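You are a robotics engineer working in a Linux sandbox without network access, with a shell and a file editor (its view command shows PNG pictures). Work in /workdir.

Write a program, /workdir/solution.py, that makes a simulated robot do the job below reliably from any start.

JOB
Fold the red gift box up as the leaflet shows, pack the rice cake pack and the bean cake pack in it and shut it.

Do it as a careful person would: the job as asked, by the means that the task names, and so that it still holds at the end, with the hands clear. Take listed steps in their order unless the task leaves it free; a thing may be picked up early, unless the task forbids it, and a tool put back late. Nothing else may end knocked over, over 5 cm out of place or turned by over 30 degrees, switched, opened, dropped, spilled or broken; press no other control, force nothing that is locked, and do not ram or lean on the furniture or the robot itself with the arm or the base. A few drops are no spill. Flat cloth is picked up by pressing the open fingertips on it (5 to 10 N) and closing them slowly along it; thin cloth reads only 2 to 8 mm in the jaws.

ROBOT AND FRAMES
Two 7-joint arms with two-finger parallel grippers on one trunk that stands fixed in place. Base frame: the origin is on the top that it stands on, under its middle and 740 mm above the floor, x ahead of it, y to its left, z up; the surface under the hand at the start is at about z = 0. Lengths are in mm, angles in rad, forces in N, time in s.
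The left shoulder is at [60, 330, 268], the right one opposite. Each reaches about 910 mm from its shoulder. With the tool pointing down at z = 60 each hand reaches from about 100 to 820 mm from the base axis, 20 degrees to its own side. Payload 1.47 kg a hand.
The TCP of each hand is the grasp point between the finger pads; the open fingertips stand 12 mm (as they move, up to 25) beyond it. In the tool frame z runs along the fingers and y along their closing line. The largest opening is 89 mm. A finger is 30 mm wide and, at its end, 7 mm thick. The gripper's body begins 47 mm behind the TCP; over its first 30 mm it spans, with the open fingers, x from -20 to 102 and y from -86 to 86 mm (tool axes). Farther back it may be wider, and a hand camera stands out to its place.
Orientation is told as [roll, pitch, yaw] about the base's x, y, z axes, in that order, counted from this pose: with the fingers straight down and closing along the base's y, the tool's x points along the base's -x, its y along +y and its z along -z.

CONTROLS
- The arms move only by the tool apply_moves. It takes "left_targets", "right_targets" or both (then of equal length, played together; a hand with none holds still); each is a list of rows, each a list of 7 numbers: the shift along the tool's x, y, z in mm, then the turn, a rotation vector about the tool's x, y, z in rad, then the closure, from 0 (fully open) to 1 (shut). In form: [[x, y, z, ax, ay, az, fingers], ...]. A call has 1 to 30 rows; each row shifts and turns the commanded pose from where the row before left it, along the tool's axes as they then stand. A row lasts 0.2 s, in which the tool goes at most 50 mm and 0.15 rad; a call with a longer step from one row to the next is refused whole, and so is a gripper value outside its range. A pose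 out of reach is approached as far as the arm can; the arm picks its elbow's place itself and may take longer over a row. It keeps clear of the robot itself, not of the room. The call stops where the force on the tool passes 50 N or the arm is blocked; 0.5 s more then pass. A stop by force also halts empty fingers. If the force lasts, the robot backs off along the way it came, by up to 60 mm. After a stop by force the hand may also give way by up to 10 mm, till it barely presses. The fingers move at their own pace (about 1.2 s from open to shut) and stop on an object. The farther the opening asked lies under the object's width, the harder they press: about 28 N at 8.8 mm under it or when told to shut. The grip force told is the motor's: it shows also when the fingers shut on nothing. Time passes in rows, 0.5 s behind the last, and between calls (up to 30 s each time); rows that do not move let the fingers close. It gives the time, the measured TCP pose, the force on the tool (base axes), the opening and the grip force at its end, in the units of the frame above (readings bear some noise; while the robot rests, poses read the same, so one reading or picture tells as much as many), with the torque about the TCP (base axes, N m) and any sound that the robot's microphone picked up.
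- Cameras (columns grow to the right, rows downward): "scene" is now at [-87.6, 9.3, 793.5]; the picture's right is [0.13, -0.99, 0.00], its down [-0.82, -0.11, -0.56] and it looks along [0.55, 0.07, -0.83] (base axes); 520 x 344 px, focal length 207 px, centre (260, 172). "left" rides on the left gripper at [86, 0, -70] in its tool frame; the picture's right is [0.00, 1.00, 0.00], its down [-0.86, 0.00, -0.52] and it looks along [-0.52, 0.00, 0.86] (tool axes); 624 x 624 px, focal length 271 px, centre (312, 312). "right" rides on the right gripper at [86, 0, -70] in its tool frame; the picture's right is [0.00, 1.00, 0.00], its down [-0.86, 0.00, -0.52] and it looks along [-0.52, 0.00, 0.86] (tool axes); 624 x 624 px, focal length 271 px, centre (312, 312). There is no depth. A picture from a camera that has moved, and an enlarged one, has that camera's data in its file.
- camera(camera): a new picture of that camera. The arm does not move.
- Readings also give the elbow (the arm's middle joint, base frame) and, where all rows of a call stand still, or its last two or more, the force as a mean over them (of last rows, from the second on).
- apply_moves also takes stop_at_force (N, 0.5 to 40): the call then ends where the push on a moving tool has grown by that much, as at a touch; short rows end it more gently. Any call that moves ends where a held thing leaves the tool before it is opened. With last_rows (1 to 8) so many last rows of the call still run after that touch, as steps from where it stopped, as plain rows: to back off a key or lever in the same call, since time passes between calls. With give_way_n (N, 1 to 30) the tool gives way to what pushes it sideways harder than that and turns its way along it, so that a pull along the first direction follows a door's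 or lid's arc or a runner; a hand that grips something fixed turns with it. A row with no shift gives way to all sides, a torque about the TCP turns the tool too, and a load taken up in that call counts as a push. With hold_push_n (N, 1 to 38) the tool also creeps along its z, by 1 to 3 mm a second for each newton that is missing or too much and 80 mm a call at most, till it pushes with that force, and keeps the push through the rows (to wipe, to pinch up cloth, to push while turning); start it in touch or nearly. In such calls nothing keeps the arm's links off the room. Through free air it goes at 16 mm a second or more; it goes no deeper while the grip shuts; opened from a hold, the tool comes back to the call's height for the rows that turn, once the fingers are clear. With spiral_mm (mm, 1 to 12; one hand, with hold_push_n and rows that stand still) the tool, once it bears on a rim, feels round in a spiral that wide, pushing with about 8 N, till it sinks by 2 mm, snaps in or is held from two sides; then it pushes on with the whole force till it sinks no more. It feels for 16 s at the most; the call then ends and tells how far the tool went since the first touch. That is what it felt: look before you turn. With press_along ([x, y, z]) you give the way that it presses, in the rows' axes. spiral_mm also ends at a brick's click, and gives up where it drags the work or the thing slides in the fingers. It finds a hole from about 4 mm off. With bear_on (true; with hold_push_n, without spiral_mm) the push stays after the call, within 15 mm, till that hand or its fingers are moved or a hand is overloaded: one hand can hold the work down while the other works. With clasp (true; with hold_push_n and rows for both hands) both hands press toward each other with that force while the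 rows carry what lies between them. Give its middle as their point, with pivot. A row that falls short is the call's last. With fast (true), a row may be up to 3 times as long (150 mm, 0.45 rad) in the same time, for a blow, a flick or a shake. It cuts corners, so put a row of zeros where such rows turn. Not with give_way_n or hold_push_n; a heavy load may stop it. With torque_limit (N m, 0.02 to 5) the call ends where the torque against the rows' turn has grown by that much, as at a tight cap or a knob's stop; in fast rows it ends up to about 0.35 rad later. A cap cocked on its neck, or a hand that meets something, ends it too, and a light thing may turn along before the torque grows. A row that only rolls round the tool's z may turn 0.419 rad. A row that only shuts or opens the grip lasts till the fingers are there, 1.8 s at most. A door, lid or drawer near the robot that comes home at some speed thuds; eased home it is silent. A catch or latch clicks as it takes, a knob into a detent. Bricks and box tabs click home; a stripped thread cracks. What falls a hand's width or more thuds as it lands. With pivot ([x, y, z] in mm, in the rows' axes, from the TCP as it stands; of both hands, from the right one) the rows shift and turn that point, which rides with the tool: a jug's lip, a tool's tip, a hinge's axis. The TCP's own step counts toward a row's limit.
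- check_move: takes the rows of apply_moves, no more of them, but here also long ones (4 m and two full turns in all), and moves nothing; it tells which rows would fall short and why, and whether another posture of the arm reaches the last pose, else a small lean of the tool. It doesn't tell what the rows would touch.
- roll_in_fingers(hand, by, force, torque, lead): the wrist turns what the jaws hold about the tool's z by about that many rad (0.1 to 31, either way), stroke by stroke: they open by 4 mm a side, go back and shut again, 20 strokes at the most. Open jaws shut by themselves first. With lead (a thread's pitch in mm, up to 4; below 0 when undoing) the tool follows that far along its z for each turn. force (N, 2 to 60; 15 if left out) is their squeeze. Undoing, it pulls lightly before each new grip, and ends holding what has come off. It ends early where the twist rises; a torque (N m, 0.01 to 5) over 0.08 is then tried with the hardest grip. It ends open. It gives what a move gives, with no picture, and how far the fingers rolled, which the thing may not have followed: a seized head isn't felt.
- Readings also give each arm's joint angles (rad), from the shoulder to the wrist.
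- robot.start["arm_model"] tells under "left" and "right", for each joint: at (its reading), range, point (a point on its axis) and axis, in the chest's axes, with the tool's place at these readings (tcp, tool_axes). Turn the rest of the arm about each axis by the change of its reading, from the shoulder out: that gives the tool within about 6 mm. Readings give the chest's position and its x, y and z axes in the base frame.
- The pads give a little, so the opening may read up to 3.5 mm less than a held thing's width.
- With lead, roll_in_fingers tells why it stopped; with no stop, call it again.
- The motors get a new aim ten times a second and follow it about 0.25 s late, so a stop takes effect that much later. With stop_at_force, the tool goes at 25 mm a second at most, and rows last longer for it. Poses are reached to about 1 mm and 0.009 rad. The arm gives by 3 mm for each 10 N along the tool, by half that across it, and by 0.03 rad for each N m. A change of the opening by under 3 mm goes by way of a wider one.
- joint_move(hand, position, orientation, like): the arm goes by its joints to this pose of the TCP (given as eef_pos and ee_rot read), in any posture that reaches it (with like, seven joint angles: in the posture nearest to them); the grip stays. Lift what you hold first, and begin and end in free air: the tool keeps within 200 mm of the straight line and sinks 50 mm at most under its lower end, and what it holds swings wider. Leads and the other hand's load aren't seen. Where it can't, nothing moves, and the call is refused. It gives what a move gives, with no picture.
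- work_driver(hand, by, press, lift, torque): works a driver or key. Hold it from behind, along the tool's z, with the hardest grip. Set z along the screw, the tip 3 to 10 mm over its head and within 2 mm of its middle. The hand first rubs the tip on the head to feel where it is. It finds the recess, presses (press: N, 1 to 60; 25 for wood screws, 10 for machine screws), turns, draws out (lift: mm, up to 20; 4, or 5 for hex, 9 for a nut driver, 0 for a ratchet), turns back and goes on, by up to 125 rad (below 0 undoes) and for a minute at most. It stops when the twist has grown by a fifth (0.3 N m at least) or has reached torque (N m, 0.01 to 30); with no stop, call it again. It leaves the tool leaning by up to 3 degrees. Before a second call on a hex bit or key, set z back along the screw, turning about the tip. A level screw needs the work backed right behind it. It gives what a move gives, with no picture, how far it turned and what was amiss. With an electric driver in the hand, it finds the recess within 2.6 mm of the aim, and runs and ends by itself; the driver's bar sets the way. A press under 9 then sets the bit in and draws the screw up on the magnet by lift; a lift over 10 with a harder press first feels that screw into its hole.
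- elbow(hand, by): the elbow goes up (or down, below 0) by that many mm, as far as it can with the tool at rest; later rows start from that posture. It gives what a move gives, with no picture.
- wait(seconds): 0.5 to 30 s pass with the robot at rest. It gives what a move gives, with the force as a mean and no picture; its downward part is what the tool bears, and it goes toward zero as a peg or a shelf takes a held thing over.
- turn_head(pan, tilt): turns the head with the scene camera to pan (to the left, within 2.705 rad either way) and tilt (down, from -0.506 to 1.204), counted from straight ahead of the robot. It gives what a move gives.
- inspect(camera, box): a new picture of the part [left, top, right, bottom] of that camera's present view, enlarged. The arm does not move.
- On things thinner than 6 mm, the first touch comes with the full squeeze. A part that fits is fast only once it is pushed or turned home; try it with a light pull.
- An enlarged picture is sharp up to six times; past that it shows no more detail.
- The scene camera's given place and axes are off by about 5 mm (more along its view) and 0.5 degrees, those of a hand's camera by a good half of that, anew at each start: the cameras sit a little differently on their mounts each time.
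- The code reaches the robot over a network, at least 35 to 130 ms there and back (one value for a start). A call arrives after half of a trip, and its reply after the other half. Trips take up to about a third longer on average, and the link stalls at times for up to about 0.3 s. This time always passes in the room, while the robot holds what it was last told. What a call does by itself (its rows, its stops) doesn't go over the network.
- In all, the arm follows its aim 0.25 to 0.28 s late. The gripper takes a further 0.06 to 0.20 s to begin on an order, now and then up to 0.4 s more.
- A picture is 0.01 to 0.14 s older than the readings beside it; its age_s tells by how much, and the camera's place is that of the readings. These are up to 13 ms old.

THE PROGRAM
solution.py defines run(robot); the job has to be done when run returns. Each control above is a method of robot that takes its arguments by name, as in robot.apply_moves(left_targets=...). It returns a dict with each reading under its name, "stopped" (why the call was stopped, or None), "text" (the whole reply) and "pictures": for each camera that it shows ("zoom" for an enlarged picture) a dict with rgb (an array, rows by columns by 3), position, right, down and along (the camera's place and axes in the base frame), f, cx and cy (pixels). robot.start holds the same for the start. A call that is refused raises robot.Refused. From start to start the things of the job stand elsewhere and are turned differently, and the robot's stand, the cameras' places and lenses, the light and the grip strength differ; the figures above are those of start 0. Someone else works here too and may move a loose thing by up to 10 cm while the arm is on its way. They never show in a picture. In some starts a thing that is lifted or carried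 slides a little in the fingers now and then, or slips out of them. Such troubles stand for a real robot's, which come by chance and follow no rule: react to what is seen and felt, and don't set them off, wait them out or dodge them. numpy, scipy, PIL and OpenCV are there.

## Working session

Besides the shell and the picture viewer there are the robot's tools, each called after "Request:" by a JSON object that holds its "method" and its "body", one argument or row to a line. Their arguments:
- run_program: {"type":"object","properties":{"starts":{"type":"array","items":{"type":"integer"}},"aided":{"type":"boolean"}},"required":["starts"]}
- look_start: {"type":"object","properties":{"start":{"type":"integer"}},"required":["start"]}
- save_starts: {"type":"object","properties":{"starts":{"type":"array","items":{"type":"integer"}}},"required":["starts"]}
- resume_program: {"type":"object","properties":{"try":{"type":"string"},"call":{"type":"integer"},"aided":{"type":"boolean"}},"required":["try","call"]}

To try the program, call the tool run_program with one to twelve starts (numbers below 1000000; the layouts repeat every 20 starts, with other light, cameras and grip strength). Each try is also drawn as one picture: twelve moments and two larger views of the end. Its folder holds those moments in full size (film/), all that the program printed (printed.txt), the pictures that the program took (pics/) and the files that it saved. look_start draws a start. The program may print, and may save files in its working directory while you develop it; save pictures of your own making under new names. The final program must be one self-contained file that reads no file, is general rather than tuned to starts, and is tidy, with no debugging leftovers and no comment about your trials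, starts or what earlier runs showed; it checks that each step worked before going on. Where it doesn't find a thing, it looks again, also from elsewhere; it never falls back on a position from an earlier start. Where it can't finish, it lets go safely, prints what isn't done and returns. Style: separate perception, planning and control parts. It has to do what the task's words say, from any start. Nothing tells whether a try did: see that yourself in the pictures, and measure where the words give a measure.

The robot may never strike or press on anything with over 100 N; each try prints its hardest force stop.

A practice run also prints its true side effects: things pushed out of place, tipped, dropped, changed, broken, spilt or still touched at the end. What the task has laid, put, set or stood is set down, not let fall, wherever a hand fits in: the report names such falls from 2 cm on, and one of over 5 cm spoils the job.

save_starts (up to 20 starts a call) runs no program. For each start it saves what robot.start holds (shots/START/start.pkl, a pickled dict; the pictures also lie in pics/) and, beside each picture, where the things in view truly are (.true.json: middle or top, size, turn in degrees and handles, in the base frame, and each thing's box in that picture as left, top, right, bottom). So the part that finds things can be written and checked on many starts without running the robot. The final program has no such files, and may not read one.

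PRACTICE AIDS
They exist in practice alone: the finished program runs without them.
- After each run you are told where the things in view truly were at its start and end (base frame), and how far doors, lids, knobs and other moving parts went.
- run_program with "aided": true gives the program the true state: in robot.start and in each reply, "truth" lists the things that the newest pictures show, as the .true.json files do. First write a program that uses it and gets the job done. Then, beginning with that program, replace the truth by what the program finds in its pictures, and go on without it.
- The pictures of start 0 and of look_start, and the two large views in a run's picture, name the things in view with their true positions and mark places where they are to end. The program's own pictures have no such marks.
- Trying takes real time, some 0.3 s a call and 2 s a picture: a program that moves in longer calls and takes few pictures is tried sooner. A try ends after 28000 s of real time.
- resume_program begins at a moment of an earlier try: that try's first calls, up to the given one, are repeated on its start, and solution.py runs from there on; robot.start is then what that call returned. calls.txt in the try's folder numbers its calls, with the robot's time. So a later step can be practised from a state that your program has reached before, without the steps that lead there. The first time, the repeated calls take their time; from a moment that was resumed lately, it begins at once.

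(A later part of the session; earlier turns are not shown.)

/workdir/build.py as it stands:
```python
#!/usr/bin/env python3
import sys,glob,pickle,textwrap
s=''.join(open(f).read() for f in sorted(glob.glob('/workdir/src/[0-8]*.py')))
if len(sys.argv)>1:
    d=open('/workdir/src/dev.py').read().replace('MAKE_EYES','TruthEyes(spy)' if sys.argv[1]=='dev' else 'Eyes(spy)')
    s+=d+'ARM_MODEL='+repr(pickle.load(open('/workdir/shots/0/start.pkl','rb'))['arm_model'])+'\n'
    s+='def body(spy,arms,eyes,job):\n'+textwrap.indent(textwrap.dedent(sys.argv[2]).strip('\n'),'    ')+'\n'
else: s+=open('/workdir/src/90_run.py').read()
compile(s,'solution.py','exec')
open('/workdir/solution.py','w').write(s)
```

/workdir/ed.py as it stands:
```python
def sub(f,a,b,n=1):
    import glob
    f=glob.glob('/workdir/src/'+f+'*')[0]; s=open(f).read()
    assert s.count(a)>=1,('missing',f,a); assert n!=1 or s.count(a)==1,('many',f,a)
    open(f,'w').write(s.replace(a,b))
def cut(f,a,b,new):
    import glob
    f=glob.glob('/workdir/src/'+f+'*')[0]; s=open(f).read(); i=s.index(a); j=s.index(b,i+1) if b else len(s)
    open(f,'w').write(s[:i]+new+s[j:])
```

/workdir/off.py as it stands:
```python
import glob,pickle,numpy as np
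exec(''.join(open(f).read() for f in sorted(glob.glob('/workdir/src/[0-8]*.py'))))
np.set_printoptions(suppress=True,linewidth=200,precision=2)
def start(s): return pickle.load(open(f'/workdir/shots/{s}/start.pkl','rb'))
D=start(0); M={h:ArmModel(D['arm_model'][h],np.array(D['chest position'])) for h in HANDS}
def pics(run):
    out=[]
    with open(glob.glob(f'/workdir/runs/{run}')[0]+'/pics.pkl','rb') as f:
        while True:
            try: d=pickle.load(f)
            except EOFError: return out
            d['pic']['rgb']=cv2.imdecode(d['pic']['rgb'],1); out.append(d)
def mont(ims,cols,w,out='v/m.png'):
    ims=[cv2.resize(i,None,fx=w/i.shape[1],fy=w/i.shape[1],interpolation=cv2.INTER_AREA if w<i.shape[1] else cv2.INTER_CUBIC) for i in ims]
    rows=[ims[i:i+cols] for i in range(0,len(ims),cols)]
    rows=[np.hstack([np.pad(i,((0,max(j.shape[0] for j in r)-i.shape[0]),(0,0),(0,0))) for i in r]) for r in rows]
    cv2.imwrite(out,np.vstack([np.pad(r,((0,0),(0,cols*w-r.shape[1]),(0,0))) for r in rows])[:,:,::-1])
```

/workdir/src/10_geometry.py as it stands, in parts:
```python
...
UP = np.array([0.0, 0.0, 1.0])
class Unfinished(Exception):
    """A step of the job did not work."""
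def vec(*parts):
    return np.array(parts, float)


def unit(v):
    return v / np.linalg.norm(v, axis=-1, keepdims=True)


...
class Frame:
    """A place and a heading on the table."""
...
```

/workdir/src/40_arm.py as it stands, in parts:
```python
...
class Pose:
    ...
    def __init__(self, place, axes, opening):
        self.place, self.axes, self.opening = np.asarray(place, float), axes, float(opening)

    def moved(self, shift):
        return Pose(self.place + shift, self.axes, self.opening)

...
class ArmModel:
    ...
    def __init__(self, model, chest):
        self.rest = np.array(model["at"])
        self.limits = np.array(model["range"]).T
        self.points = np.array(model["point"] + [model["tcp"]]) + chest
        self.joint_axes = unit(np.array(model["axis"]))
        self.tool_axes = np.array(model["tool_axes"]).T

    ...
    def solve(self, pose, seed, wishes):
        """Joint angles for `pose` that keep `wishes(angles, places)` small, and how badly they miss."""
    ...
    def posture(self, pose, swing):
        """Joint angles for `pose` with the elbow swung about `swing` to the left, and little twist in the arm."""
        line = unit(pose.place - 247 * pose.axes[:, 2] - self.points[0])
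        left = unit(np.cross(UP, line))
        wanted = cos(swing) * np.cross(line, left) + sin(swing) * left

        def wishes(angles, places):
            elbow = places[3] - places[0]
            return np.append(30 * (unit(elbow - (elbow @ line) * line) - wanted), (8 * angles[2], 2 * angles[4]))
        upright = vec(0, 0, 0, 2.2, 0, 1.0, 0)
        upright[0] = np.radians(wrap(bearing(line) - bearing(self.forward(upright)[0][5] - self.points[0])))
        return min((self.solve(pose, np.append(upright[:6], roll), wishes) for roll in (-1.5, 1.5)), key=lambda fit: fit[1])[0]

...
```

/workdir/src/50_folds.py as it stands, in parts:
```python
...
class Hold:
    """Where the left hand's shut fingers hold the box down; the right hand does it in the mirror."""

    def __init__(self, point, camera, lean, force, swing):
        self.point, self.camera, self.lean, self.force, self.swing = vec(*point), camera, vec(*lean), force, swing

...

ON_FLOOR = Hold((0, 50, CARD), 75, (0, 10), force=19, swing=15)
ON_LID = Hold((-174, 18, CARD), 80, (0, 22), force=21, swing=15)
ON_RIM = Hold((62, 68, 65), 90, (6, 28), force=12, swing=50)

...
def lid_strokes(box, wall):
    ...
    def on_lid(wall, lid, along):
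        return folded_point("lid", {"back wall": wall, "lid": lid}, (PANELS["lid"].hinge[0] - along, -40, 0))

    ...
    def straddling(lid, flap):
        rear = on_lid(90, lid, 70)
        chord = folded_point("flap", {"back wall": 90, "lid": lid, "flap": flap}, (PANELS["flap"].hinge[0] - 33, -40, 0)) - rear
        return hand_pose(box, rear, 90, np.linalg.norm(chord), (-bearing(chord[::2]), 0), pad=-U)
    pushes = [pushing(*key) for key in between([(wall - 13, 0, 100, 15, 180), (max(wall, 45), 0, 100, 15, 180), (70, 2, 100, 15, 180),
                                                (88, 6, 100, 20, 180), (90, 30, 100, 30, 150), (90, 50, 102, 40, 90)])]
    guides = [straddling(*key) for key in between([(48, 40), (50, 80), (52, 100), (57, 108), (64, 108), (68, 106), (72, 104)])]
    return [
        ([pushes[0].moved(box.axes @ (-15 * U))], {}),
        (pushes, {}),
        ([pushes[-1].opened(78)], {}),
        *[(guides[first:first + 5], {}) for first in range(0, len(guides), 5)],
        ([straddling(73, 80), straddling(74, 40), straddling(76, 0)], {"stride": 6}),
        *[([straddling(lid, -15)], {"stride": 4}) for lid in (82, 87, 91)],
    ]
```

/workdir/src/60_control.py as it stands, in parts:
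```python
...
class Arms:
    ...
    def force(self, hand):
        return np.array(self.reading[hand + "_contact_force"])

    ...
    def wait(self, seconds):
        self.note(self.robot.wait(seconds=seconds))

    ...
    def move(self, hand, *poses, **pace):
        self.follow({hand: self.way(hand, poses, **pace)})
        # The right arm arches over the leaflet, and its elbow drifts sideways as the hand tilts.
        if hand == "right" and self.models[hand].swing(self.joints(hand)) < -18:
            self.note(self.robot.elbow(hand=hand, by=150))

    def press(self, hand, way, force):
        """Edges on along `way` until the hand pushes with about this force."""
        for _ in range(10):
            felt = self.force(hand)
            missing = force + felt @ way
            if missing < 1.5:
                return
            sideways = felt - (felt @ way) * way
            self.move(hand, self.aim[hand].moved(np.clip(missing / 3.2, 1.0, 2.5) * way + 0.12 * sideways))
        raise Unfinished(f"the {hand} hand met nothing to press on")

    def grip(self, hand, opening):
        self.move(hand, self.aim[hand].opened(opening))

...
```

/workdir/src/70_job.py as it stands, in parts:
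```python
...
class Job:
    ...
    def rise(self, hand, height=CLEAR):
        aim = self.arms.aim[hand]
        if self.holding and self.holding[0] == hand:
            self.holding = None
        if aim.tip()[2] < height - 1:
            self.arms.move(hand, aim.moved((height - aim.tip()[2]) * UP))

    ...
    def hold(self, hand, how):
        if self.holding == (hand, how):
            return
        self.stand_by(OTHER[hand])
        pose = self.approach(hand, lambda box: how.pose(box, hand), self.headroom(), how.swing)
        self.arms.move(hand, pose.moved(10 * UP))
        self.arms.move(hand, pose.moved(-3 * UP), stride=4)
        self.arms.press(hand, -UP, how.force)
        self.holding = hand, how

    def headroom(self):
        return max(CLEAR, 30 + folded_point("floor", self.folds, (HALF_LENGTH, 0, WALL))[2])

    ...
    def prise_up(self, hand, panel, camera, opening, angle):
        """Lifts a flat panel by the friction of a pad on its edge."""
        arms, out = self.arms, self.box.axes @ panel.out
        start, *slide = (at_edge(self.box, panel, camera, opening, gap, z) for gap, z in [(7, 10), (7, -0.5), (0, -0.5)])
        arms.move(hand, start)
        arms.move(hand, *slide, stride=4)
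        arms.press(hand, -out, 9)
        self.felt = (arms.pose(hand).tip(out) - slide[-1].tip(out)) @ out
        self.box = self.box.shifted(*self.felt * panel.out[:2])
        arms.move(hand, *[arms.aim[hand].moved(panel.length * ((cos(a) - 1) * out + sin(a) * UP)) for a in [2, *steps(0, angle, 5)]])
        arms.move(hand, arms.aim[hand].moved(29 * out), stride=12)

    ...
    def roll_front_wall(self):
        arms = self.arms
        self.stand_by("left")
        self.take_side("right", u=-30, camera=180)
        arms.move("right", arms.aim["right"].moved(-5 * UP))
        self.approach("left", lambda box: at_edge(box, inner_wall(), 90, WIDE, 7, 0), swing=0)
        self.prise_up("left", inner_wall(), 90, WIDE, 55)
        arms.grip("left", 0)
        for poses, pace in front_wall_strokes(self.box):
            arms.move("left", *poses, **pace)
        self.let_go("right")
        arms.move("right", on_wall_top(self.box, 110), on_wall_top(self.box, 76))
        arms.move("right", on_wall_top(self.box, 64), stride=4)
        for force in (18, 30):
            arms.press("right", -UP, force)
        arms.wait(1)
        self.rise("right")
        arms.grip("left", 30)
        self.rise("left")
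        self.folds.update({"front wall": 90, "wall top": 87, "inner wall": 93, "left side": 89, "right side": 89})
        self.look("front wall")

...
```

```bash
cd /workdir && grep -vE "camera|inspect" runs/041_start9/log.txt | awk '$1>=172 && $1<=236'; grep -vE "camera|inspect" runs/041_start0/log.txt | awk '$1>=212 && $1<=228'
python - <<'E'
from ed import *
sub('40','''        return min((self.solve(pose, np.append(upright[:6], roll), wishes) for roll in (-1.5, 1.5)), key=lambda fit: fit[1])[0]''',
'''        seeds = [upright + (swing / 50, -abs(swing) / 80, -swing / 50, 0, 0, 0, roll) for roll in (-1.5, 1.5)]
        return min((self.solve(pose, seed, wishes) for seed in seeds), key=lambda fit: fit[1])[0]''')
cut('60','    def press(','    def grip(','''    def press(self, hand, push, slack=3.0):
        """Edges on until the hand pushes with about this force, and by at most `slack` across it."""
        way = unit(push)
        for _ in range(14):
            error = push + self.force(hand)
            missing = error @ way
            across = error - missing * way
            if missing < 1.5 and np.linalg.norm(across) < slack:
                return
            ahead = np.clip(missing / 3.6, 0.8, 2.5) if missing > 1 else 0
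            self.move(hand, self.aim[hand].moved(ahead * way + 0.2 * across))
        if missing > 4:
            raise Unfinished(f"the {hand} hand met nothing to press on")

''')
sub('70','self.arms.press(hand, -UP, how.force)','self.arms.press(hand, -how.force * UP)')
sub('70','arms.press(hand, -out, 9)','arms.press(hand, -9 * out, slack=6)')
sub('70','''        for force in (18, 30):
            arms.press("right", -UP, force)
        arms.wait(1)
        self.rise("right")
        arms.grip("left", 30)
''','''        arms.press("right", self.box.axes @ vec(-2, 0, -26))
        arms.grip("left", 30)
        arms.press("right", self.box.axes @ vec(-3, 0, -35))
        arms.wait(2)
        self.rise("right")
''')
sub('70','self.headroom(), how.swing)','self.headroom(), how.swing if hand == "left" else 15)')
sub('50','force=21, swing=15','force=21, swing=55')
E
cat > dev9.sh <<'E'
#!/bin/bash
# dev9.sh mode leftopening rightopening body
./build.py $1 "
arms.aim['left'].opening=$2; arms.aim['right'].opening=$3
job.leaflet,job.board=Frame(313,-99,5),Frame(705,173,180); spy.T['leaflet']=dict(centre=[313,-99],yaw=5); spy.T['bamboo board']=dict(centre=[705,173,6],yaw=0)
$4"
E
chmod +x dev9.sh; ./dev9.sh dev 50 0 "job.look()
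job.roll_front_wall()
job.raise_back_wall()
job.fold_wings()
job.lay_tray()
job.pack('rice', CARD)
job.pack('bean', CARD + PACK[2])
job.shut()
"
```

```text
172 203 rise L 300,289,222 w50 F-1,0,0 o18 e42 
173 204 hover L 423,363,225 w50 F0,0,0 o18 e34 
174 206 hover L 423,363,224 w0 F1,1,-1 o19 e34 
175 207 rise R 396,154,154 w0 F0,0,1 o0 e11 c184 box=395,209,2,y5,t0
176 212 hover R 373,121,151 w0 F0,-1,0 o0 e-1 c188 
177 214 hover R 373,121,151 w60 F0,0,-1 o0 e-1 c188 
181 216 take_side R 372,120,49 w60 F1,0,2 o0 e-1 c126 
182 218 take_side R 372,120,49 w3 F0,0,1 o0 e-1 c126 sR=90 box=394,209,2,y5,t0
183 218 roll_front_wall R 372,121,49 w3 F-1,-3,10 o1 e-1 c126 box=395,210,2,y5,t0
184 221 hover L 485,288,184 w0 F0,0,1 o7 e1 
185 222 hover L 548,213,142 w0 F0,0,0 o7 e0 
186 225 hover L 548,213,142 w89 F1,0,-1 o8 e0 
190 227 prise_up L 548,213,26 w89 F1,0,0 o8 e0 
191 228 prise_up L 543,213,16 w89 F0,1,2 o8 e0 
192 229 press L 541,214,17 w89 F4,2,0 o7 e0 box=394,210,2,y6,t0
193 230 press L 541,214,16 w89 F5,2,-1 o8 e0 box=393,210,2,y6,t0
194 231 press L 540,215,17 w89 F8,2,0 o8 e0 
195 234 prise_up L 514,212,68 w89 F6,3,4 o8 e0 wt=36 iw=18 box=392,210,2,y6,t0
196 235 prise_up L 540,213,65 w89 F-1,1,0 o8 e0 wt=12 iw=2 box=393,211,2,y6,t0
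197 237 roll_front_wall L 539,213,65 w0 F0,0,0 o8 e0 box=393,211,2,y5,t0
198 239 roll_front_wall L 606,245,26 w0 F0,0,0 o8 e-3 box=394,211,2,y5,t0
199 241 roll_front_wall L 582,244,59 w0 F3,0,1 o7 e-2 wt=28 fw=4 iw=12 box=393,211,2,y6,t0
200 244 roll_front_wall L 458,299,97 w82 F2,0,1 o7 e-1 feR=90 feL=95 wt=31 fw=90 iw=13 box=392,212,2,y6,t0
201 245 roll_front_wall L 431,297,81 w83 F2,1,3 o7 e-1 feR=91 wt=29 iw=45 box=392,212,2,y7,t0
202 247 roll_front_wall L 427,288,83 w72 F1,2,1 o7 e0 feR=90 feL=92 wt=32 iw=46 sL=84 box=392,212,2,y6,t0
203 248 roll_front_wall L 426,288,77 w70 F1,-1,2 o0 e0 wt=37 iw=51 box=392,211,2,y6,t0 stopped in row 2 (left hand): the held thing left the tool; the commanded pose is now the measured one
204 249 roll_front_wall L 426,288,76 w70 F2,0,3 o7 e0 wt=38 box=393,212,2,y6,t0
205 250 roll_front_wall L 426,286,72 w71 F2,1,1 o0 e0 wt=44 fw=89 iw=57 sL=83 box=394,212,2,y6,t0 stopped in row 2 (left hand): the held thing left the tool; the commanded pose is now the measured one
206 251 roll_front_wall L 426,287,71 w68 F0,2,5 o7 e0 iw=60 box=393,212,2,y6,t0
207 252 roll_front_wall L 426,286,68 w66 F1,3,5 o7 e0 feL=93 fw=90 iw=72
208 253 roll_front_wall L 427,284,66 w64 F0,4,4 o6 e0 wt=43 iw=81 sL=84
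209 255 roll_front_wall L 436,268,70 w39 F4,6,2 o9 e0 sR=91 wt=40 iw=84 box=396,207,2,y5,t0
210 256 roll_front_wall L 439,272,69 w32 F2,-4,8 o6 e0 sR=90 feL=92 wt=37 iw=95 box=395,210,2,y5,t0
211 258 roll_front_wall L 442,272,65 w29 F0,-2,6 o6 e0 feL=90 wt=38 fw=89 iw=104 sL=85
212 259 roll_front_wall L 444,273,63 w25 F-1,-3,7 o6 e0 iw=111 box=396,210,2,y5,t0
213 260 roll_front_wall L 447,273,61 w20 F-2,-4,8 o7 e0 wt=42 fw=90 iw=116 sL=86
214 261 roll_front_wall L 449,273,60 w14 F0,-2,4 o5 e0 wt=46 iw=122 sL=87 box=396,211,2,y5,t0
215 263 let_go R 373,122,48 w50 F0,-1,0 o2 e-1 c126 wt=50 iw=123 box=395,211,2,y5,t0
216 264 rise R 372,121,153 w50 F0,1,0 o2 e-1 c190 wt=52 iw=122 box=395,212,2,y5,t0
217 266 roll_front_wall R 456,144,99 w0 F-1,1,-1 o3 e-2 c141 wt=54 sL=88 box=394,212,2,y5,t0
218 267 roll_front_wall R 456,144,92 w0 F-2,-2,6 o2 e-2 c136 wt=55 iw=121 bw=-1
219 268 press R 456,144,91 w0 F-2,-3,9 o1 e-2 c137 wt=56 box=394,212,2,y5,t1
220 268 press R 456,144,91 w0 F-3,-3,11 o2 e-2 c136 
221 269 press R 456,144,91 w0 F-3,-4,15 o1 e-2 c136 wt=57 iw=120
222 270 press R 456,144,91 w0 F-3,-3,15 o1 e-2 c135 wt=58
223 271 press R 456,144,91 w0 F-3,-5,16 o1 e-2 c135 box=394,212,2,y6,t1
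224 272 press R 456,144,91 w0 F-2,-2,16 o1 e-2 c135 wt=59
225 272 press R 456,144,90 w0 F-3,-3,19 o1 e-2 c135 wt=60 iw=119
226 273 press R 456,144,90 w0 F-3,-4,22 o1 e-2 c135 wt=62 iw=118
227 274 press R 456,144,89 w0 F-4,-5,24 o1 e-2 c133 sR=88 wt=73 iw=107 box=394,212,3,y6,t1
228 275 press R 456,144,89 w0 F-4,-4,24 o1 e-2 c133 sR=89 wt=79 iw=101 sL=89
229 276 press R 456,144,89 w0 F-4,-5,28 o0 e-2 c132 wt=80 iw=100 heard: click, click
230 276 press R 455,144,89 w0 F-4,-2,27 o2 e-2 c132 box=394,212,2,y6,t1
231 277 press R 455,144,88 w0 F-3,-4,29 o0 e-2 c132 
232 279 roll_front_wall R 455,144,88 w0 F-4,-3,30 o0 e-2 c132 wt=81
233 280 rise R 451,138,154 w0 F0,0,0 o0 e-2 c176 bw=0 box=393,212,2,y5,t0
234 281 roll_front_wall L 449,275,58 w30 F0,0,1 o0 e0 wt=79
235 282 rise L 449,274,153 w30 F1,0,-1 o0 e0 
212 264 press R 397,128,91 w0 F-2,-3,9 o1 e0 c139 iw=120
213 264 press R 397,128,91 w0 F-2,-4,11 o0 e0 c139 wt=58
214 265 press R 398,128,91 w0 F-3,-4,14 o0 e0 c138 box=333,193,2,y8,t1
215 266 press R 397,128,91 w0 F-2,-2,15 o0 e0 c138 wt=59 box=333,192,2,y8,t1
216 268 press R 398,128,90 w0 F-2,-2,17 o0 e0 c138 iw=118 wt=61 box=333,193,3,y8,t1
217 268 press R 397,128,90 w0 F-2,-2,18 o0 e0 c137 iw=115 wt=64 box=333,193,2,y8,t1
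218 269 press R 397,128,89 w0 F-3,-4,20 o0 e0 c136 iw=106 wt=74 sR=88 box=333,193,3,y8,t1
219 270 press R 397,128,88 w0 F-4,-6,24 o0 e0 c136 iw=100 wt=81 sR=89 sL=89 heard: click, click
220 271 press R 397,128,88 w0 F-4,-5,26 o0 e0 c135 box=333,193,2,y8,t1
221 272 press R 397,128,88 w0 F-3,-4,28 o0 e0 c134 iw=99
222 272 press R 397,128,88 w0 F-4,-5,30 o0 e0 c134 iw=98 wt=82
223 274 roll_front_wall R 397,128,88 w0 F-4,-4,30 o0 e0 c134 iw=96 wt=84
224 275 rise R 394,122,153 w0 F-1,0,0 o0 e0 c177 bw=0 box=332,193,2,y7,t0
225 276 roll_front_wall L 386,256,59 w30 F0,-1,0 o0 e0 wt=83
226 278 rise L 384,255,153 w30 F0,0,0 o0 e0 
```

Request:
{"method": "resume_program", "body": {
  "try": "041_start9",
  "call": 168,
  "aided": true
}}

```text
start 9: the program ran to its end; ended at 566 s after 321 calls; force stops 0; side effects: none; picture: runs/043_start9/film.png
truly, at the start (base frame, mm): red gift box middle [316.0, 162.0, 2.0], turned 96.0 degrees; rice cake pack middle [705.0, 223.0, 17.0], turned 180.0 degrees; red gift box inside top [314.0, 162.0, 3.0], turned 96.0 degrees; bean cake pack middle [705.0, 123.0, 17.0], turned 180.0 degrees; leaflet middle [313.0, -99.0, 133.0], turned -175.0 degrees; red gift box left front ear middle [418.0, 55.0, 2.0], turned to -0.0 degrees (shut 90.0, open 0.0); red gift box left side middle [329.0, 45.0, 2.0], turned to -0.0 degrees (shut 90.0, open 0.0); red gift box right front ear middle [393.0, 288.0, 2.0], turned to -0.0 degrees (shut 90.0, open 0.0); red gift box wall top middle [444.0, 176.0, 2.0], turned to -0.0 degrees (shut 90.0, open 0.0); red gift box front wall middle [410.0, 172.0, 2.0], turned to -0.0 degrees (shut 90.0, open 0.0); red gift box inner wall middle [477.0, 180.0, 2.0], turned to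 -0.0 degrees (shut 90.0, open 0.0); red gift box left back ear middle [239.0, 36.0, 2.0], turned to 0.0 degrees (shut 90.0, open 0.0); red gift box right side middle [303.0, 278.0, 2.0], turned to -0.0 degrees (shut 90.0, open 0.0); red gift box back wall middle [222.0, 152.0, 2.0], turned to -0.0 degrees (shut 90.0, open 0.0); red gift box right back ear middle [214.0, 268.0, 2.0], turned to 0.0 degrees (shut 90.0, open 0.0); bamboo board middle [705.0, 173.0, 6.0], turned 180.0 degrees
truly, at the end (base frame, mm): red gift box middle [348.0, 191.0, 2.0], turned 94.0 degrees; rice cake pack middle [339.0, 191.0, 12.0], turned 94.0 degrees; red gift box inside top [346.0, 191.0, 3.0], turned 94.0 degrees; bean cake pack middle [338.0, 190.0, 30.0], turned 95.0 degrees; red gift box left lid wing middle [278.0, 105.0, 107.0], turned to 92.3 degrees (shut 90.0, open 0.0); red gift box right lid wing middle [267.0, 267.0, 107.0], turned to 92.0 degrees (shut 90.0, open 0.0); red gift box lid flap middle [268.0, 186.0, 188.0], turned to 21.3 degrees (shut 90.0, open 0.0); red gift box left side middle [354.0, 105.0, 32.0], turned to 89.1 degrees (shut 90.0, open 0.0); red gift box left front ear middle [413.0, 138.0, 32.0], turned to 89.6 degrees (shut 90.0, open 0.0); red gift box right side middle [342.0, 278.0, 32.0], turned to 89.7 degrees (shut 90.0, open 0.0); red gift box wall top middle [409.0, 196.0, 63.0], turned to 88.2 degrees (shut 90.0, open 0.0); leaflet middle [313.0, -99.0, 133.0], turned -175.0 degrees; red gift box inner wall middle [405.0, 195.0, 33.0], turned to 91.1 degrees (shut 90.0, open 0.0); red gift box front wall middle [412.0, 196.0, 32.0], turned to 89.5 degrees (shut 90.0, open 0.0); red gift box lid middle [250.0, 185.0, 106.0], turned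 to 47.3 degrees (shut 90.0, open 0.0); red gift box left back ear middle [291.0, 130.0, 32.0], turned to 88.2 degrees (shut 90.0, open 0.0)
truly, parts that move: red gift box left front ear turns from 90 (shut) to 0 (open) degrees: -0 at the start, -4.7 to 156.1 on the way, 89.6 at the end; red gift box left side turns from 90 (shut) to 0 (open) degrees: -0 at the start, -0 to 137.1 on the way, 89.1 at the end; red gift box right front ear turns from 90 (shut) to 0 (open) degrees: -0 at the start, -5 to 158.9 on the way, 89.6 at the end; red gift box wall top turns from 90 (shut) to 0 (open) degrees: -0 at the start, -0 to 90.3 on the way, 88.2 at the end; red gift box front wall turns from 90 (shut) to 0 (open) degrees: -0 at the start, -0 to 90.4 on the way, 89.5 at the end; red gift box inner wall turns from 90 (shut) to 0 (open) degrees: -0 at the start, -0 to 121.1 on the way, 91.1 at the end; red gift box left back ear turns from 90 (shut) to 0 (open) degrees: 0 at the start, -4.7 to 157.8 on the way, 88.2 at the end; red gift box right side turns from 90 (shut) to 0 (open) degrees: -0 at the start, -0 to 137.3 on the way, 89.7 at the end
321 {'sR': 89, 'beR': 88, 'feR': 90, 'beL': 89, 'bw': 49, 'fw': 90, 'sL': 90, 'feL': 90, 'wt': 88, 'wL': 92, 'lid': 47, 'iw': 91, 'wR': 92, 'fl': 21, 'box': '348,191,2,y4,t0', 'rice': '339,191,12,y94,t0', 'bean': '338,190,30,y95,t0'}
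```

```bash
cd /workdir && ./lg | grep -vE "camera|inspect|hover|rise" | awk '($1>=48 && $1<=72) || $1>=140' | cut -c1-170
```

```text
48 261 roll_front_wall L 447,272,62 w17 F3,-1,5 o7 e0 sL=87 feL=90 wt=53 iw=111
49 262 roll_front_wall L 450,273,60 w11 F4,-1,2 o7 e0 wt=55 iw=121 box=396,210,2,y5,t0
50 264 let_go R 373,121,48 w49 F1,0,0 o3 e-1 c126 sL=88 wt=56 box=395,210,2,y5,t0
52 267 roll_front_wall R 454,143,100 w0 F1,0,-1 o4 e-1 c142 iw=120 box=394,210,2,y5,t0
53 268 roll_front_wall R 455,144,91 w0 F-2,-2,6 o4 e-1 c137 wt=57
54 269 press R 455,144,91 w0 F-2,-2,7 o3 e-1 c136 bw=-1
55 270 press R 455,144,91 w0 F-2,-2,9 o3 e-2 c136 wt=58 box=394,210,2,y5,t1
56 270 press R 455,144,91 w0 F-1,-3,13 o3 e-2 c136 
57 271 press R 455,144,91 w0 F-2,-3,16 o2 e-1 c135 wt=59 iw=119 box=394,211,2,y5,t1
58 272 press R 455,144,90 w0 F-2,-2,18 o1 e-2 c134 wt=62 iw=117 box=394,210,2,y5,t0
59 273 press R 455,144,90 w0 F-2,-3,21 o1 e-2 c134 sR=88 wt=68 iw=112
60 274 press R 454,144,89 w0 F-2,-3,21 o1 e-2 c133 sR=89 sL=89 wt=76 iw=104
61 274 press R 454,144,89 w0 F-2,-3,23 o1 e-2 c133 bw=0 wt=80 iw=100 box=394,210,2,y6,t0 heard: click, click
62 275 press R 454,144,88 w0 F-2,-2,23 o2 e-2 c133 
63 276 press R 453,144,88 w0 F-1,-2,24 o1 e-2 c132 
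64 277 press R 453,144,88 w0 F1,0,23 o2 e-2 c131 
65 278 press R 453,144,88 w0 F0,0,24 o0 e-2 c131 
66 278 press R 453,144,88 w0 F1,0,26 o2 e-2 c131 wt=81
67 280 roll_front_wall L 448,274,58 w30 F0,0,0 o23 e0 wt=83 iw=97
68 280 press R 453,144,88 w0 F0,0,27 o0 e-2 c130 wt=86 iw=95
69 281 press R 453,144,88 w0 F0,-1,31 o0 e-2 c130 wt=88 iw=93
70 282 press R 453,144,87 w0 F-1,-4,32 o0 e-2 c130 wt=89 iw=91
71 283 press R 452,144,87 w0 F1,-1,32 o0 e-2 c129 box=394,211,2,y6,t0
72 283 press R 452,144,87 w0 F2,-2,33 o0 e-2 c129 wt=90
142 356 press L 284,310,25 w56 F0,6,0 o21 e19 
143 357 press L 284,310,25 w56 F0,7,1 o19 e19 
144 357 press L 284,309,24 w57 F0,10,0 o20 e18 
147 363 crease L 282,315,27 w55 F1,0,0 o21 e20 
148 366 crease L 290,244,44 w27 F1,1,1 o20 e34 wL=162
149 371 crease L 290,244,44 w27 F1,2,3 o20 e34 
150 373 crease L 281,325,81 w27 F0,0,1 o20 e42 wL=94
163 386 hold L 317,229,40 w0 F0,0,1 o0 e37 
164 387 hold L 317,230,31 w0 F-3,2,12 o0 e35 
165 388 press L 317,230,30 w0 F-4,0,20 o0 e35 
166 389 press L 317,230,30 w0 F-5,-1,25 o0 e35 
167 390 press L 317,230,30 w0 F-4,0,25 o0 e34 
168 390 press L 317,230,30 w0 F0,-2,17 o0 e35 
169 391 press L 317,230,30 w0 F-2,-2,26 o0 e34 
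177 400 press R 225,184,25 w56 F-2,0,3 o25 e0 c149 
178 401 press R 225,184,24 w56 F-4,-1,2 o25 e0 c149 
179 402 press R 225,184,24 w56 F-6,0,2 o25 e0 c149 
180 403 press R 226,184,24 w56 F-7,-1,1 o26 e0 c149 
181 403 press R 226,184,24 w57 F-8,-2,1 o25 e0 c149 
184 409 crease R 219,182,26 w55 F1,0,0 o25 e0 c149 
185 411 crease R 267,187,71 w37 F-2,0,1 o25 e3 c164 fl=97
186 412 crease R 267,187,71 w37 F-2,1,1 o25 e3 c164 
187 414 crease R 214,182,81 w50 F1,1,0 o25 e0 c172 fl=50
200 424 press R 302,93,24 w56 F0,-4,4 o25 e0 c92 
201 425 press R 302,93,24 w56 F0,-5,3 o25 e0 c92 
202 426 press R 302,94,24 w56 F1,-6,2 o24 e0 c93 
203 426 press R 302,94,24 w56 F0,-8,3 o24 e0 c93 
206 432 crease R 303,88,26 w55 F0,0,0 o25 e0 c88 
207 436 crease R 297,160,44 w27 F0,-1,2 o26 e-10 c88 wR=163
208 440 crease R 297,160,44 w27 F1,0,2 o26 e-10 c88 wR=164
209 443 crease R 304,79,82 w27 F0,0,1 o25 e-2 c74 wR=95
222 454 lay_tray L 471,304,127 w0 F1,0,0 o0 e10 bw=36 box=484,218,34,y5,t30
223 456 lay_tray L 514,308,88 w0 F0,0,1 o0 e17 bw=37 box=494,219,2,y5,t0
234 463 take_side L 486,304,49 w60 F0,-1,0 o0 e30 
235 465 take_side L 485,304,49 w3 F0,1,0 o0 e30 box=494,218,2,y5,t0
236 468 slide_box L 352,288,49 w3 F0,0,0 o0 e29 box=361,202,2,y5,t0
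237 469 let_go L 352,288,49 w50 F0,-1,0 o0 e29 
249 481 pack L 705,223,34 w72 F0,0,0 o0 e0 
250 483 pack L 705,223,34 w48 F1,0,1 o0 e0 
258 490 pack L 352,201,39 w48 F0,-1,-1 o0 e15 rice=351,200,22,y95,t0
259 491 pack L 352,201,30 w48 F0,0,0 o0 e12 rice=352,201,12,y95,t0
260 492 pack L 352,201,29 w56 F0,1,0 o0 e12 
271 501 pack L 705,124,34 w72 F0,0,0 o0 e0 
272 503 pack L 705,124,34 w48 F0,0,-1 o0 e0 
280 510 pack L 351,201,57 w48 F0,0,0 o0 e19 bean=351,200,40,y95,t0
281 511 pack L 352,201,47 w48 F0,1,0 o0 e17 bean=352,201,30,y95,t0
282 512 pack L 352,201,47 w56 F1,0,0 o0 e17 
292 520 hold L 418,287,103 w0 F0,0,0 o1 e43 
293 522 hold L 419,287,92 w0 F-1,2,7 o0 e42 
294 522 press L 419,287,92 w0 F-2,2,11 o0 e42 
299 527 shut R 108,140,76 w0 F0,1,0 o10 e-3 c159 
300 533 shut R 362,162,148 w0 F-1,-1,2 o10 e2 c173 beR=90 bw=90 lid=44 box=371,197,2,y11,t0 rice=363,195,12,y101,t0 bean=363,195,30,y101,t0
301 535 shut R 362,161,148 w78 F0,-1,1 o10 e2 c173 lid=35 fl=49 box=377,194,2,y15,t0 rice=369,192,12,y105,t0 bean=369,191,30,y105,t0
302 537 shut R 384,164,137 w66 F3,0,6 o10 e-2 c184 beR=89 bw=84 lid=61 fl=74 box=374,195,2,y13,t0 rice=366,193,12,y103,t0 bean=366,193,30,y103,t0
303 539 shut R 392,165,142 w58 F8,-3,20 o8 e-3 c181 wR=94 fl=73 box=374,195,1,y13,t0
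304 541 shut R 394,166,126 w58 F4,0,14 o8 e-6 c171 beL=89 wL=93 lid=64 fl=66 box=357,202,1,y3,t0 rice=348,201,12,y93,t0 bean=348,201,30,y93,t0
305 542 shut R 398,165,111 w56 F3,-1,9 o2 e-7 c158 bw=86 wL=92 lid=72 wR=93 fl=46 box=353,200,2,y3,t0 rice=343,200,12,y93,t0 bean=344,200,30,y93,t0
306 544 shut R 401,166,104 w58 F2,-4,11 o0 e-8 c145 lid=75 wR=92 fl=35 box=352,200,2,y3,t0 bean=343,199,30,y93,t0
307 546 shut R 402,166,107 w82 F-2,-2,4 o-2 e0 c164 bw=88 lid=79 fl=14 box=347,197,3,y3,t1 rice=338,197,13,y93,t1 bean=338,196,31,y94,t1
308 547 shut R 402,166,100 w82 F-2,-3,6 o-3 e0 c161 beR=90 bw=90 lid=80 fl=-2 box=346,197,4,y3,t1 rice=337,197,14,y94,t1 bean=336,196,32,y94,t1
309 548 shut R 404,166,94 w83 F-4,-5,11 o-6 e-1 c159 lid=83 fl=1 box=346,198,6,y4,t3 rice=336,197,17,y95,t3 bean=336,195,35,y95,t3
310 550 shut R 407,168,92 w84 F-6,-9,20 o-4 e-2 c159 lid=82 fl=7 box=346,198,5,y4,t3 rice=337,197,16,y95,t3 bean=336,196,34,y95,t3
311 553 shut R 407,168,92 w84 F-6,-8,20 o-4 e-2 c159 box=346,198,6,y4,t3 bean=337,196,34,y95,t3
```

View /workdir/runs/043_start9/film.png

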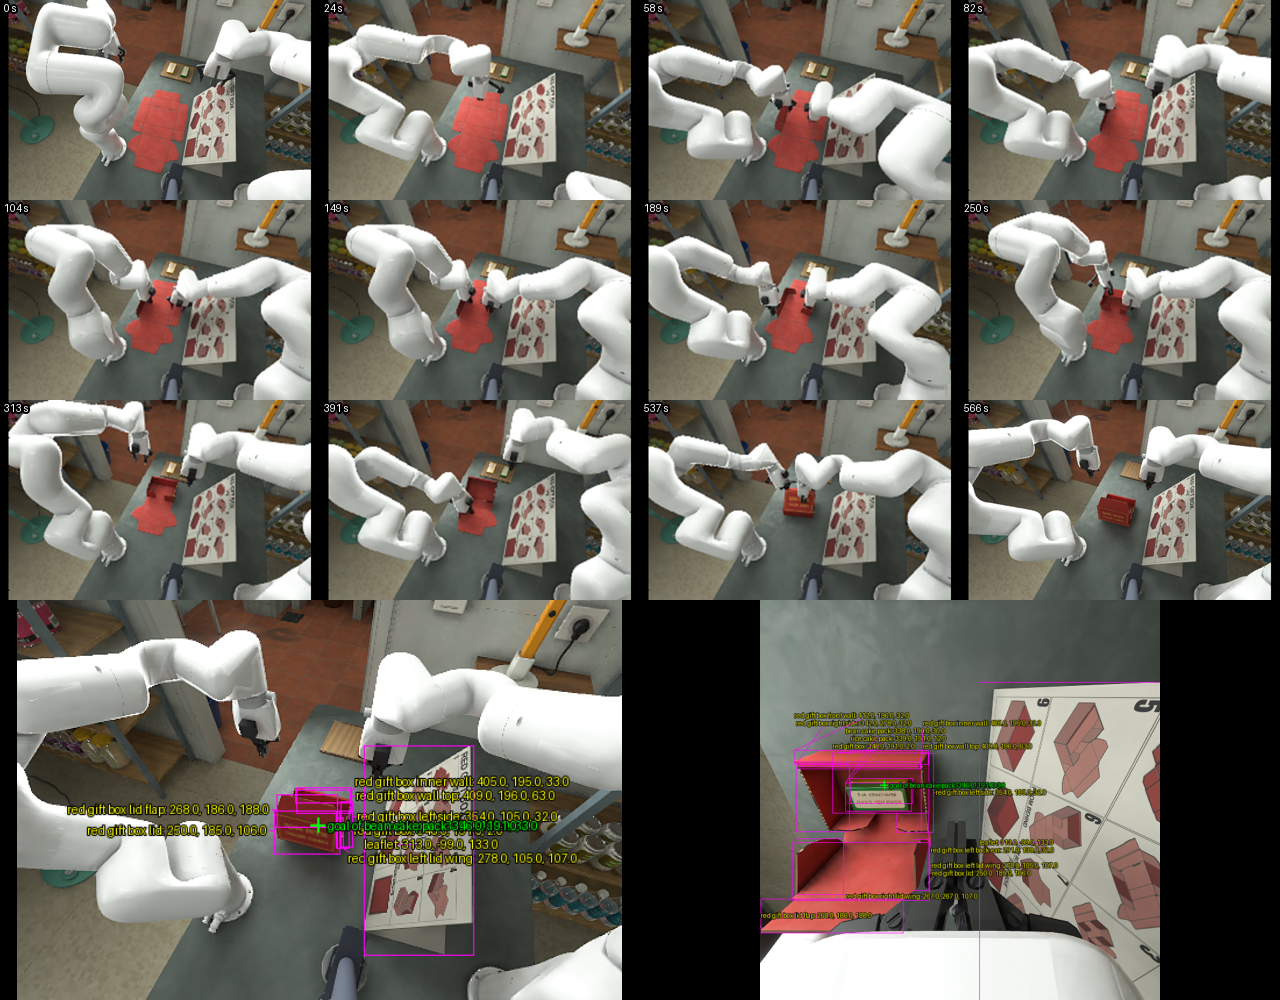

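```bash
cd /workdir && python - <<'E'
from ed import *
sub('50','''    def __init__(self, point, camera, lean, force, swing):
        self.point, self.camera, self.lean, self.force, self.swing = vec(*point), camera, vec(*lean), force, swing''','''    def __init__(self, point, camera, lean, push, swing):
        self.point, self.camera, self.lean, self.push, self.swing = vec(*point), camera, vec(*lean), vec(*push), swing''')
sub('50','force=19, swing=15','push=(0, 0, -19), swing=15')
sub('50','force=21, swing=55','push=(0, 0, -21), swing=55')
sub('50','Hold((62, 68, 65), 90, (6, 28), force=12, swing=50)','Hold((69, 48, 54), 0, (30, 10), push=(-3, 0, -20), swing=50)')
sub('70','-how.force * UP)','self.box.axes @ how.push, slack=3.5)')
sub('50','along, -40, 0)','along, -32, 0)'); sub('50','- 33, -40, 0)','- 33, -32, 0)')
sub('50','        (pushes, {}),\n','        *[(pushes[first:first + 4], {}) for first in range(0, len(pushes), 4)],\n')
E
./dev9.sh dev 56 0 "job.look()
job.shut()
"
```

```text
(no output)
```

Request:
{"method": "resume_program", "body": {
  "try": "043_start9",
  "call": 451,
  "aided": true
}}

```text
start 9: the program ran to its end; ended at 580 s after 52 calls; force stops 0; side effects: none; picture: runs/044_start9/film.png
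truly, at the start (base frame, mm): red gift box middle [316.0, 162.0, 2.0], turned 96.0 degrees; rice cake pack middle [705.0, 223.0, 17.0], turned 180.0 degrees; red gift box inside top [314.0, 162.0, 3.0], turned 96.0 degrees; bean cake pack middle [705.0, 123.0, 17.0], turned 180.0 degrees; leaflet middle [313.0, -99.0, 133.0], turned -175.0 degrees; red gift box left front ear middle [418.0, 55.0, 2.0], turned to -0.0 degrees (shut 90.0, open 0.0); red gift box left side middle [329.0, 45.0, 2.0], turned to -0.0 degrees (shut 90.0, open 0.0); red gift box right front ear middle [393.0, 288.0, 2.0], turned to -0.0 degrees (shut 90.0, open 0.0); red gift box wall top middle [444.0, 176.0, 2.0], turned to -0.0 degrees (shut 90.0, open 0.0); red gift box front wall middle [410.0, 172.0, 2.0], turned to -0.0 degrees (shut 90.0, open 0.0); red gift box inner wall middle [477.0, 180.0, 2.0], turned to -0.0 degrees (shut 90.0, open 0.0); red gift box left back ear middle [239.0, 36.0, 2.0], turned to 0.0 degrees (shut 90.0, open 0.0); red gift box right side middle [303.0, 278.0, 2.0], turned to -0.0 degrees (shut 90.0, open 0.0); red gift box back wall middle [222.0, 152.0, 2.0], turned to -0.0 degrees (shut 90.0, open 0.0); red gift box right back ear middle [214.0, 268.0, 2.0], turned to 0.0 degrees (shut 90.0, open 0.0); bamboo board middle [705.0, 173.0, 6.0], turned 180.0 degrees
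truly, at the end (base frame, mm): red gift box middle [360.0, 190.0, 2.0], turned 107.0 degrees; rice cake pack middle [353.0, 189.0, 12.0], turned 106.0 degrees; red gift box inside top [359.0, 190.0, 3.0], turned 107.0 degrees; bean cake pack middle [354.0, 188.0, 30.0], turned 106.0 degrees; red gift box left lid wing middle [294.0, 85.0, 109.0], turned to 93.8 degrees (shut 90.0, open 0.0); red gift box lid flap middle [260.0, 159.0, 178.0], turned to 59.9 degrees (shut 90.0, open 0.0); red gift box left side middle [386.0, 107.0, 32.0], turned to 89.2 degrees (shut 90.0, open 0.0); red gift box right front ear middle [401.0, 263.0, 32.0], turned to 89.6 degrees (shut 90.0, open 0.0); red gift box right side middle [334.0, 273.0, 32.0], turned to 89.7 degrees (shut 90.0, open 0.0); red gift box left front ear middle [436.0, 154.0, 32.0], turned to 89.6 degrees (shut 90.0, open 0.0); red gift box right lid wing middle [245.0, 239.0, 110.0], turned to 93.4 degrees (shut 90.0, open 0.0); red gift box wall top middle [418.0, 209.0, 63.0], turned to 87.9 degrees (shut 90.0, open 0.0); red gift box left back ear middle [319.0, 117.0, 32.0], turned to 88.2 degrees (shut 90.0, open 0.0); red gift box lid middle [249.0, 155.0, 103.0], turned to 36.1 degrees (shut 90.0, open 0.0); leaflet middle [313.0, -99.0, 133.0], turned -175.0 degrees; red gift box front wall middle [422.0, 210.0, 32.0], turned to 89.5 degrees (shut 90.0, open 0.0)
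truly, parts that move: red gift box left front ear turns from 90 (shut) to 0 (open) degrees: -0 at the start, -0 to 90.5 on the way, 89.6 at the end; red gift box left side turns from 90 (shut) to 0 (open) degrees: -0 at the start, -0 to 90.9 on the way, 89.2 at the end; red gift box right front ear turns from 90 (shut) to 0 (open) degrees: -0 at the start, -0 to 95 on the way, 89.6 at the end; red gift box wall top turns from 90 (shut) to 0 (open) degrees: -0 at the start, -0 to 90.3 on the way, 87.9 at the end; red gift box front wall turns from 90 (shut) to 0 (open) degrees: -0 at the start, -0 to 90.4 on the way, 89.5 at the end; red gift box inner wall turns from 90 (shut) to 0 (open) degrees: -0 at the start, -0 to 121.1 on the way, 91.4 at the end; red gift box left back ear turns from 90 (shut) to 0 (open) degrees: 0 at the start, 0 to 90.6 on the way, 88.2 at the end; red gift box right side turns from 90 (shut) to 0 (open) degrees: -0 at the start, -0 to 90 on the way, 89.7 at the end
52 {'wt': 88, 'iw': 91, 'fw': 90, 'beL': 90, 'beR': 88, 'sR': 89, 'sL': 90, 'feR': 90, 'feL': 90, 'bw': 86, 'lid': 36, 'wR': 94, 'wL': 93, 'fl': 60, 'box': '360,190,2,y17,t0', 'rice': '353,189,12,y106,t0', 'bean': '354,188,30,y106,t0'}
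```

```bash
cd /workdir && ./lg | grep -vE "camera|inspect" | sed -E 's/ (rice|bean)=[^ ]*//g' | cut -c1-170
```

```text
/workdir/runs/044_start9
5 519 hover L 396,231,151 w56 F0,0,0 o0 e0 wL=94
6 520 hover L 417,246,151 w56 F0,0,0 o0 e2 
7 522 hover L 428,253,151 w56 F0,0,0 o0 e14 
8 523 hover L 438,260,150 w56 F0,0,0 o0 e44 
9 525 hover L 438,260,150 w0 F1,0,0 o0 e44 
13 526 hold L 438,261,92 w0 F-1,-1,0 o0 e45 
14 527 hold L 439,261,81 w0 F0,2,7 o0 e45 
15 528 press L 439,261,81 w0 F1,1,10 o0 e45 
16 529 press L 439,261,80 w0 F0,1,15 o0 e45 
17 530 press L 439,261,80 w0 F2,1,18 o0 e45 
18 530 press L 439,261,80 w0 F1,0,18 o0 e45 
19 531 press L 439,261,80 w0 F0,2,22 o0 e45 
20 534 hover R 107,148,224 w0 F1,1,-1 o21 e0 c213 fl=50
24 536 shut R 107,148,77 w0 F0,0,0 o21 e-4 c163 
25 538 shut R 147,152,118 w0 F0,0,-1 o21 e-3 c179 bw=40
26 539 shut R 208,157,166 w0 F-1,-1,1 o21 e-2 c205 beR=88 bw=64 lid=3
27 541 shut R 268,162,184 w0 F0,0,0 o20 e-2 c205 beR=89 bw=84 lid=5
28 542 shut R 318,166,180 w0 F-1,0,0 o21 e-2 c201 beR=90 bw=90 lid=22 box=361,202,2,y5,t1
29 544 shut R 355,169,156 w0 F1,0,1 o21 e1 c182 lid=44 box=361,202,2,y5,t0
30 546 shut R 361,170,148 w0 F0,0,2 o20 e1 c176 lid=49
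31 547 shut R 361,170,148 w78 F-1,-1,2 o21 e1 c176 lid=42 fl=49
32 550 shut R 381,172,134 w65 F0,-1,1 o20 e-3 c184 bw=89 lid=52 fl=73
33 551 shut R 383,172,127 w54 F2,1,2 o20 e-5 c177 beR=89 bw=84 lid=62 fl=87
34 553 shut R 389,172,116 w53 F3,1,1 o19 e-7 c169 bw=85 lid=67 wR=94 fl=94
35 556 shut R 396,172,107 w54 F0,-2,5 o20 e-9 c155 beR=90 bw=90 lid=65 wL=93 fl=101
36 558 shut R 399,173,104 w57 F-2,-5,12 o19 e-10 c142 lid=64
37 560 shut R 396,174,108 w85 F-9,-5,8 o18 e-1 c166 fl=102 box=363,201,3,y7,t1
38 561 shut R 398,175,101 w84 F-8,-2,5 o19 e0 c163 box=367,199,2,y9,t0
39 562 shut R 400,176,92 w84 F-9,-4,8 o18 e-2 c160 box=370,198,2,y11,t0
40 563 shut R 402,175,86 w82 F-10,-9,10 o17 e-3 c158 beR=91 box=374,196,2,y13,t0
41 567 shut R 402,175,85 w82 F-10,-8,9 o19 e-3 c157 box=374,196,2,y14,t0
42 568 rise R 407,172,216 w81 F0,0,-1 o18 e-3 c185 bw=86 lid=68 fl=94
43 570 hover R 414,56,225 w81 F0,0,-1 o19 e0 c146 lid=69 box=373,196,2,y14,t0
44 572 hover R 414,56,225 w0 F0,-1,0 o20 e0 c146 box=373,195,2,y14,t0
45 574 rise L 434,261,220 w0 F1,0,0 o0 e43 beR=88 lid=36 fl=60 box=360,190,2,y17,t0
46 575 hover L 428,273,220 w0 F-2,0,0 o0 e5 
47 576 hover L 423,285,221 w0 F0,-1,0 o0 e-1 
48 578 hover L 412,308,222 w0 F0,0,0 o0 e-2 
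49 579 hover L 388,355,224 w0 F0,0,1 o0 e32 
```

```bash
cd /workdir && ./dev9.sh dev 0 54 "job.look()
spy.inspect(camera='left',box=[150,120,600,480])
spy.inspect(camera='right',box=[100,60,520,460])
for n,t in spy.T.items():
    if 'lid' in n: print(n,t['centre'],t.get('handles'),t['pivot'])
"
```

```text
(no output)
```

Request:
{"method": "resume_program", "body": {
  "try": "044_start9",
  "call": 486,
  "aided": true
}}

```text
start 9: the program ran to its end; ended at 556 s after 6 calls; force stops 0; side effects: gift front is still touched; gift roll is still touched; gift lid is still touched; gift flap is still touched; picture: runs/045_start9/film.png
truly, at the start (base frame, mm): red gift box middle [316.0, 162.0, 2.0], turned 96.0 degrees; rice cake pack middle [705.0, 223.0, 17.0], turned 180.0 degrees; red gift box inside top [314.0, 162.0, 3.0], turned 96.0 degrees; bean cake pack middle [705.0, 123.0, 17.0], turned 180.0 degrees; leaflet middle [313.0, -99.0, 133.0], turned -175.0 degrees; red gift box left front ear middle [418.0, 55.0, 2.0], turned to -0.0 degrees (shut 90.0, open 0.0); red gift box left side middle [329.0, 45.0, 2.0], turned to -0.0 degrees (shut 90.0, open 0.0); red gift box right front ear middle [393.0, 288.0, 2.0], turned to -0.0 degrees (shut 90.0, open 0.0); red gift box wall top middle [444.0, 176.0, 2.0], turned to -0.0 degrees (shut 90.0, open 0.0); red gift box front wall middle [410.0, 172.0, 2.0], turned to -0.0 degrees (shut 90.0, open 0.0); red gift box inner wall middle [477.0, 180.0, 2.0], turned to -0.0 degrees (shut 90.0, open 0.0); red gift box left back ear middle [239.0, 36.0, 2.0], turned to 0.0 degrees (shut 90.0, open 0.0); red gift box right side middle [303.0, 278.0, 2.0], turned to -0.0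 degrees (shut 90.0, open 0.0); red gift box back wall middle [222.0, 152.0, 2.0], turned to -0.0 degrees (shut 90.0, open 0.0); red gift box right back ear middle [214.0, 268.0, 2.0], turned to 0.0 degrees (shut 90.0, open 0.0); bamboo board middle [705.0, 173.0, 6.0], turned 180.0 degrees
truly, at the end (base frame, mm): red gift box middle [361.0, 202.0, 2.0], turned 95.0 degrees; red gift box lid flap middle [409.0, 206.0, 88.0], turned to 100.7 degrees (shut 90.0, open 0.0); red gift box right front ear middle [416.0, 264.0, 32.0], turned to 89.6 degrees (shut 90.0, open 0.0); red gift box lid middle [350.0, 201.0, 88.0], turned to 64.9 degrees (shut 90.0, open 0.0); red gift box wall top middle [421.0, 207.0, 63.0], turned to 88.1 degrees (shut 90.0, open 0.0); red gift box front wall middle [425.0, 207.0, 32.0], turned to 89.7 degrees (shut 90.0, open 0.0); red gift box inner wall middle [417.0, 207.0, 33.0], turned to 91.2 degrees (shut 90.0, open 0.0); red gift box right lid wing middle [355.0, 282.0, 69.0], turned to 93.4 degrees (shut 90.0, open 0.0); red gift box left side middle [368.0, 115.0, 32.0], turned to 89.1 degrees (shut 90.0, open 0.0); red gift box right side middle [353.0, 288.0, 32.0], turned to 89.7 degrees (shut 90.0, open 0.0); red gift box back wall middle [297.0, 196.0, 32.0], turned to 89.7 degrees (shut 90.0, open 0.0); red gift box right back ear middle [295.0, 253.0, 32.0], turned to 89.6 degrees (shut 90.0, open 0.0); leaflet middle [313.0, -99.0, 133.0], turned -175.0 degrees; bamboo board middle [705.0, 173.0, 6.0], turned 180.0 degrees
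truly, parts that move: red gift box left front ear turns from 90 (shut) to 0 (open) degrees: -0 at the start, -0 to 90.8 on the way, 89.6 at the end; red gift box left side turns from 90 (shut) to 0 (open) degrees: -0 at the start, -0 to 89.1 on the way, 89.1 at the end; red gift box right front ear turns from 90 (shut) to 0 (open) degrees: -0 at the start, -0 to 89.6 on the way, 89.6 at the end; red gift box wall top turns from 90 (shut) to 0 (open) degrees: -0 at the start, -0 to 88.3 on the way, 88.1 at the end; red gift box front wall turns from 90 (shut) to 0 (open) degrees: -0 at the start, -0 to 90.4 on the way, 89.7 at the end; red gift box inner wall turns from 90 (shut) to 0 (open) degrees: -0 at the start, -0 to 91.2 on the way, 91.2 at the end; red gift box left back ear turns from 90 (shut) to 0 (open) degrees: 0 at the start, 0 to 90 on the way, 89.6 at the end; red gift box right side turns from 90 (shut) to 0 (open) degrees: -0 at the start, -0 to 89.8 on the way, 89.7 at the end
red gift box lid flap [409.0, 206.0, 88.0] [[414.0, 206.0, 70.0]] [402.0, 205.0, 113.0]
red gift box lid [350.0, 201.0, 88.0] None [296.0, 196.0, 63.0]
red gift box left lid wing [369.0, 122.0, 69.0] [[393.0, 125.0, 55.0]] [357.0, 119.0, 88.0]
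red gift box right lid wing [355.0, 282.0, 69.0] [[379.0, 283.0, 55.0]] [342.0, 282.0, 88.0]
6 {'fl': 101, 'lid': 65, 'wt': 88, 'wR': 94, 'fw': 90, 'iw': 91, 'feR': 90, 'wL': 93, 'sR': 89, 'sL': 90, 'beR': 90, 'bw': 90, 'feL': 90, 'beL': 90, 'box': '361,202,2,y5,t0', 'rice': '352,201,12,y95,t0', 'bean': '352,200,30,y95,t0'}
```

```bash
cd /workdir && python - <<'E'
from off import *
P=pics('045*'); mont([p['pic']['rgb'] for p in P[2:6]],2,600)
E
```

```text
(no output)
```

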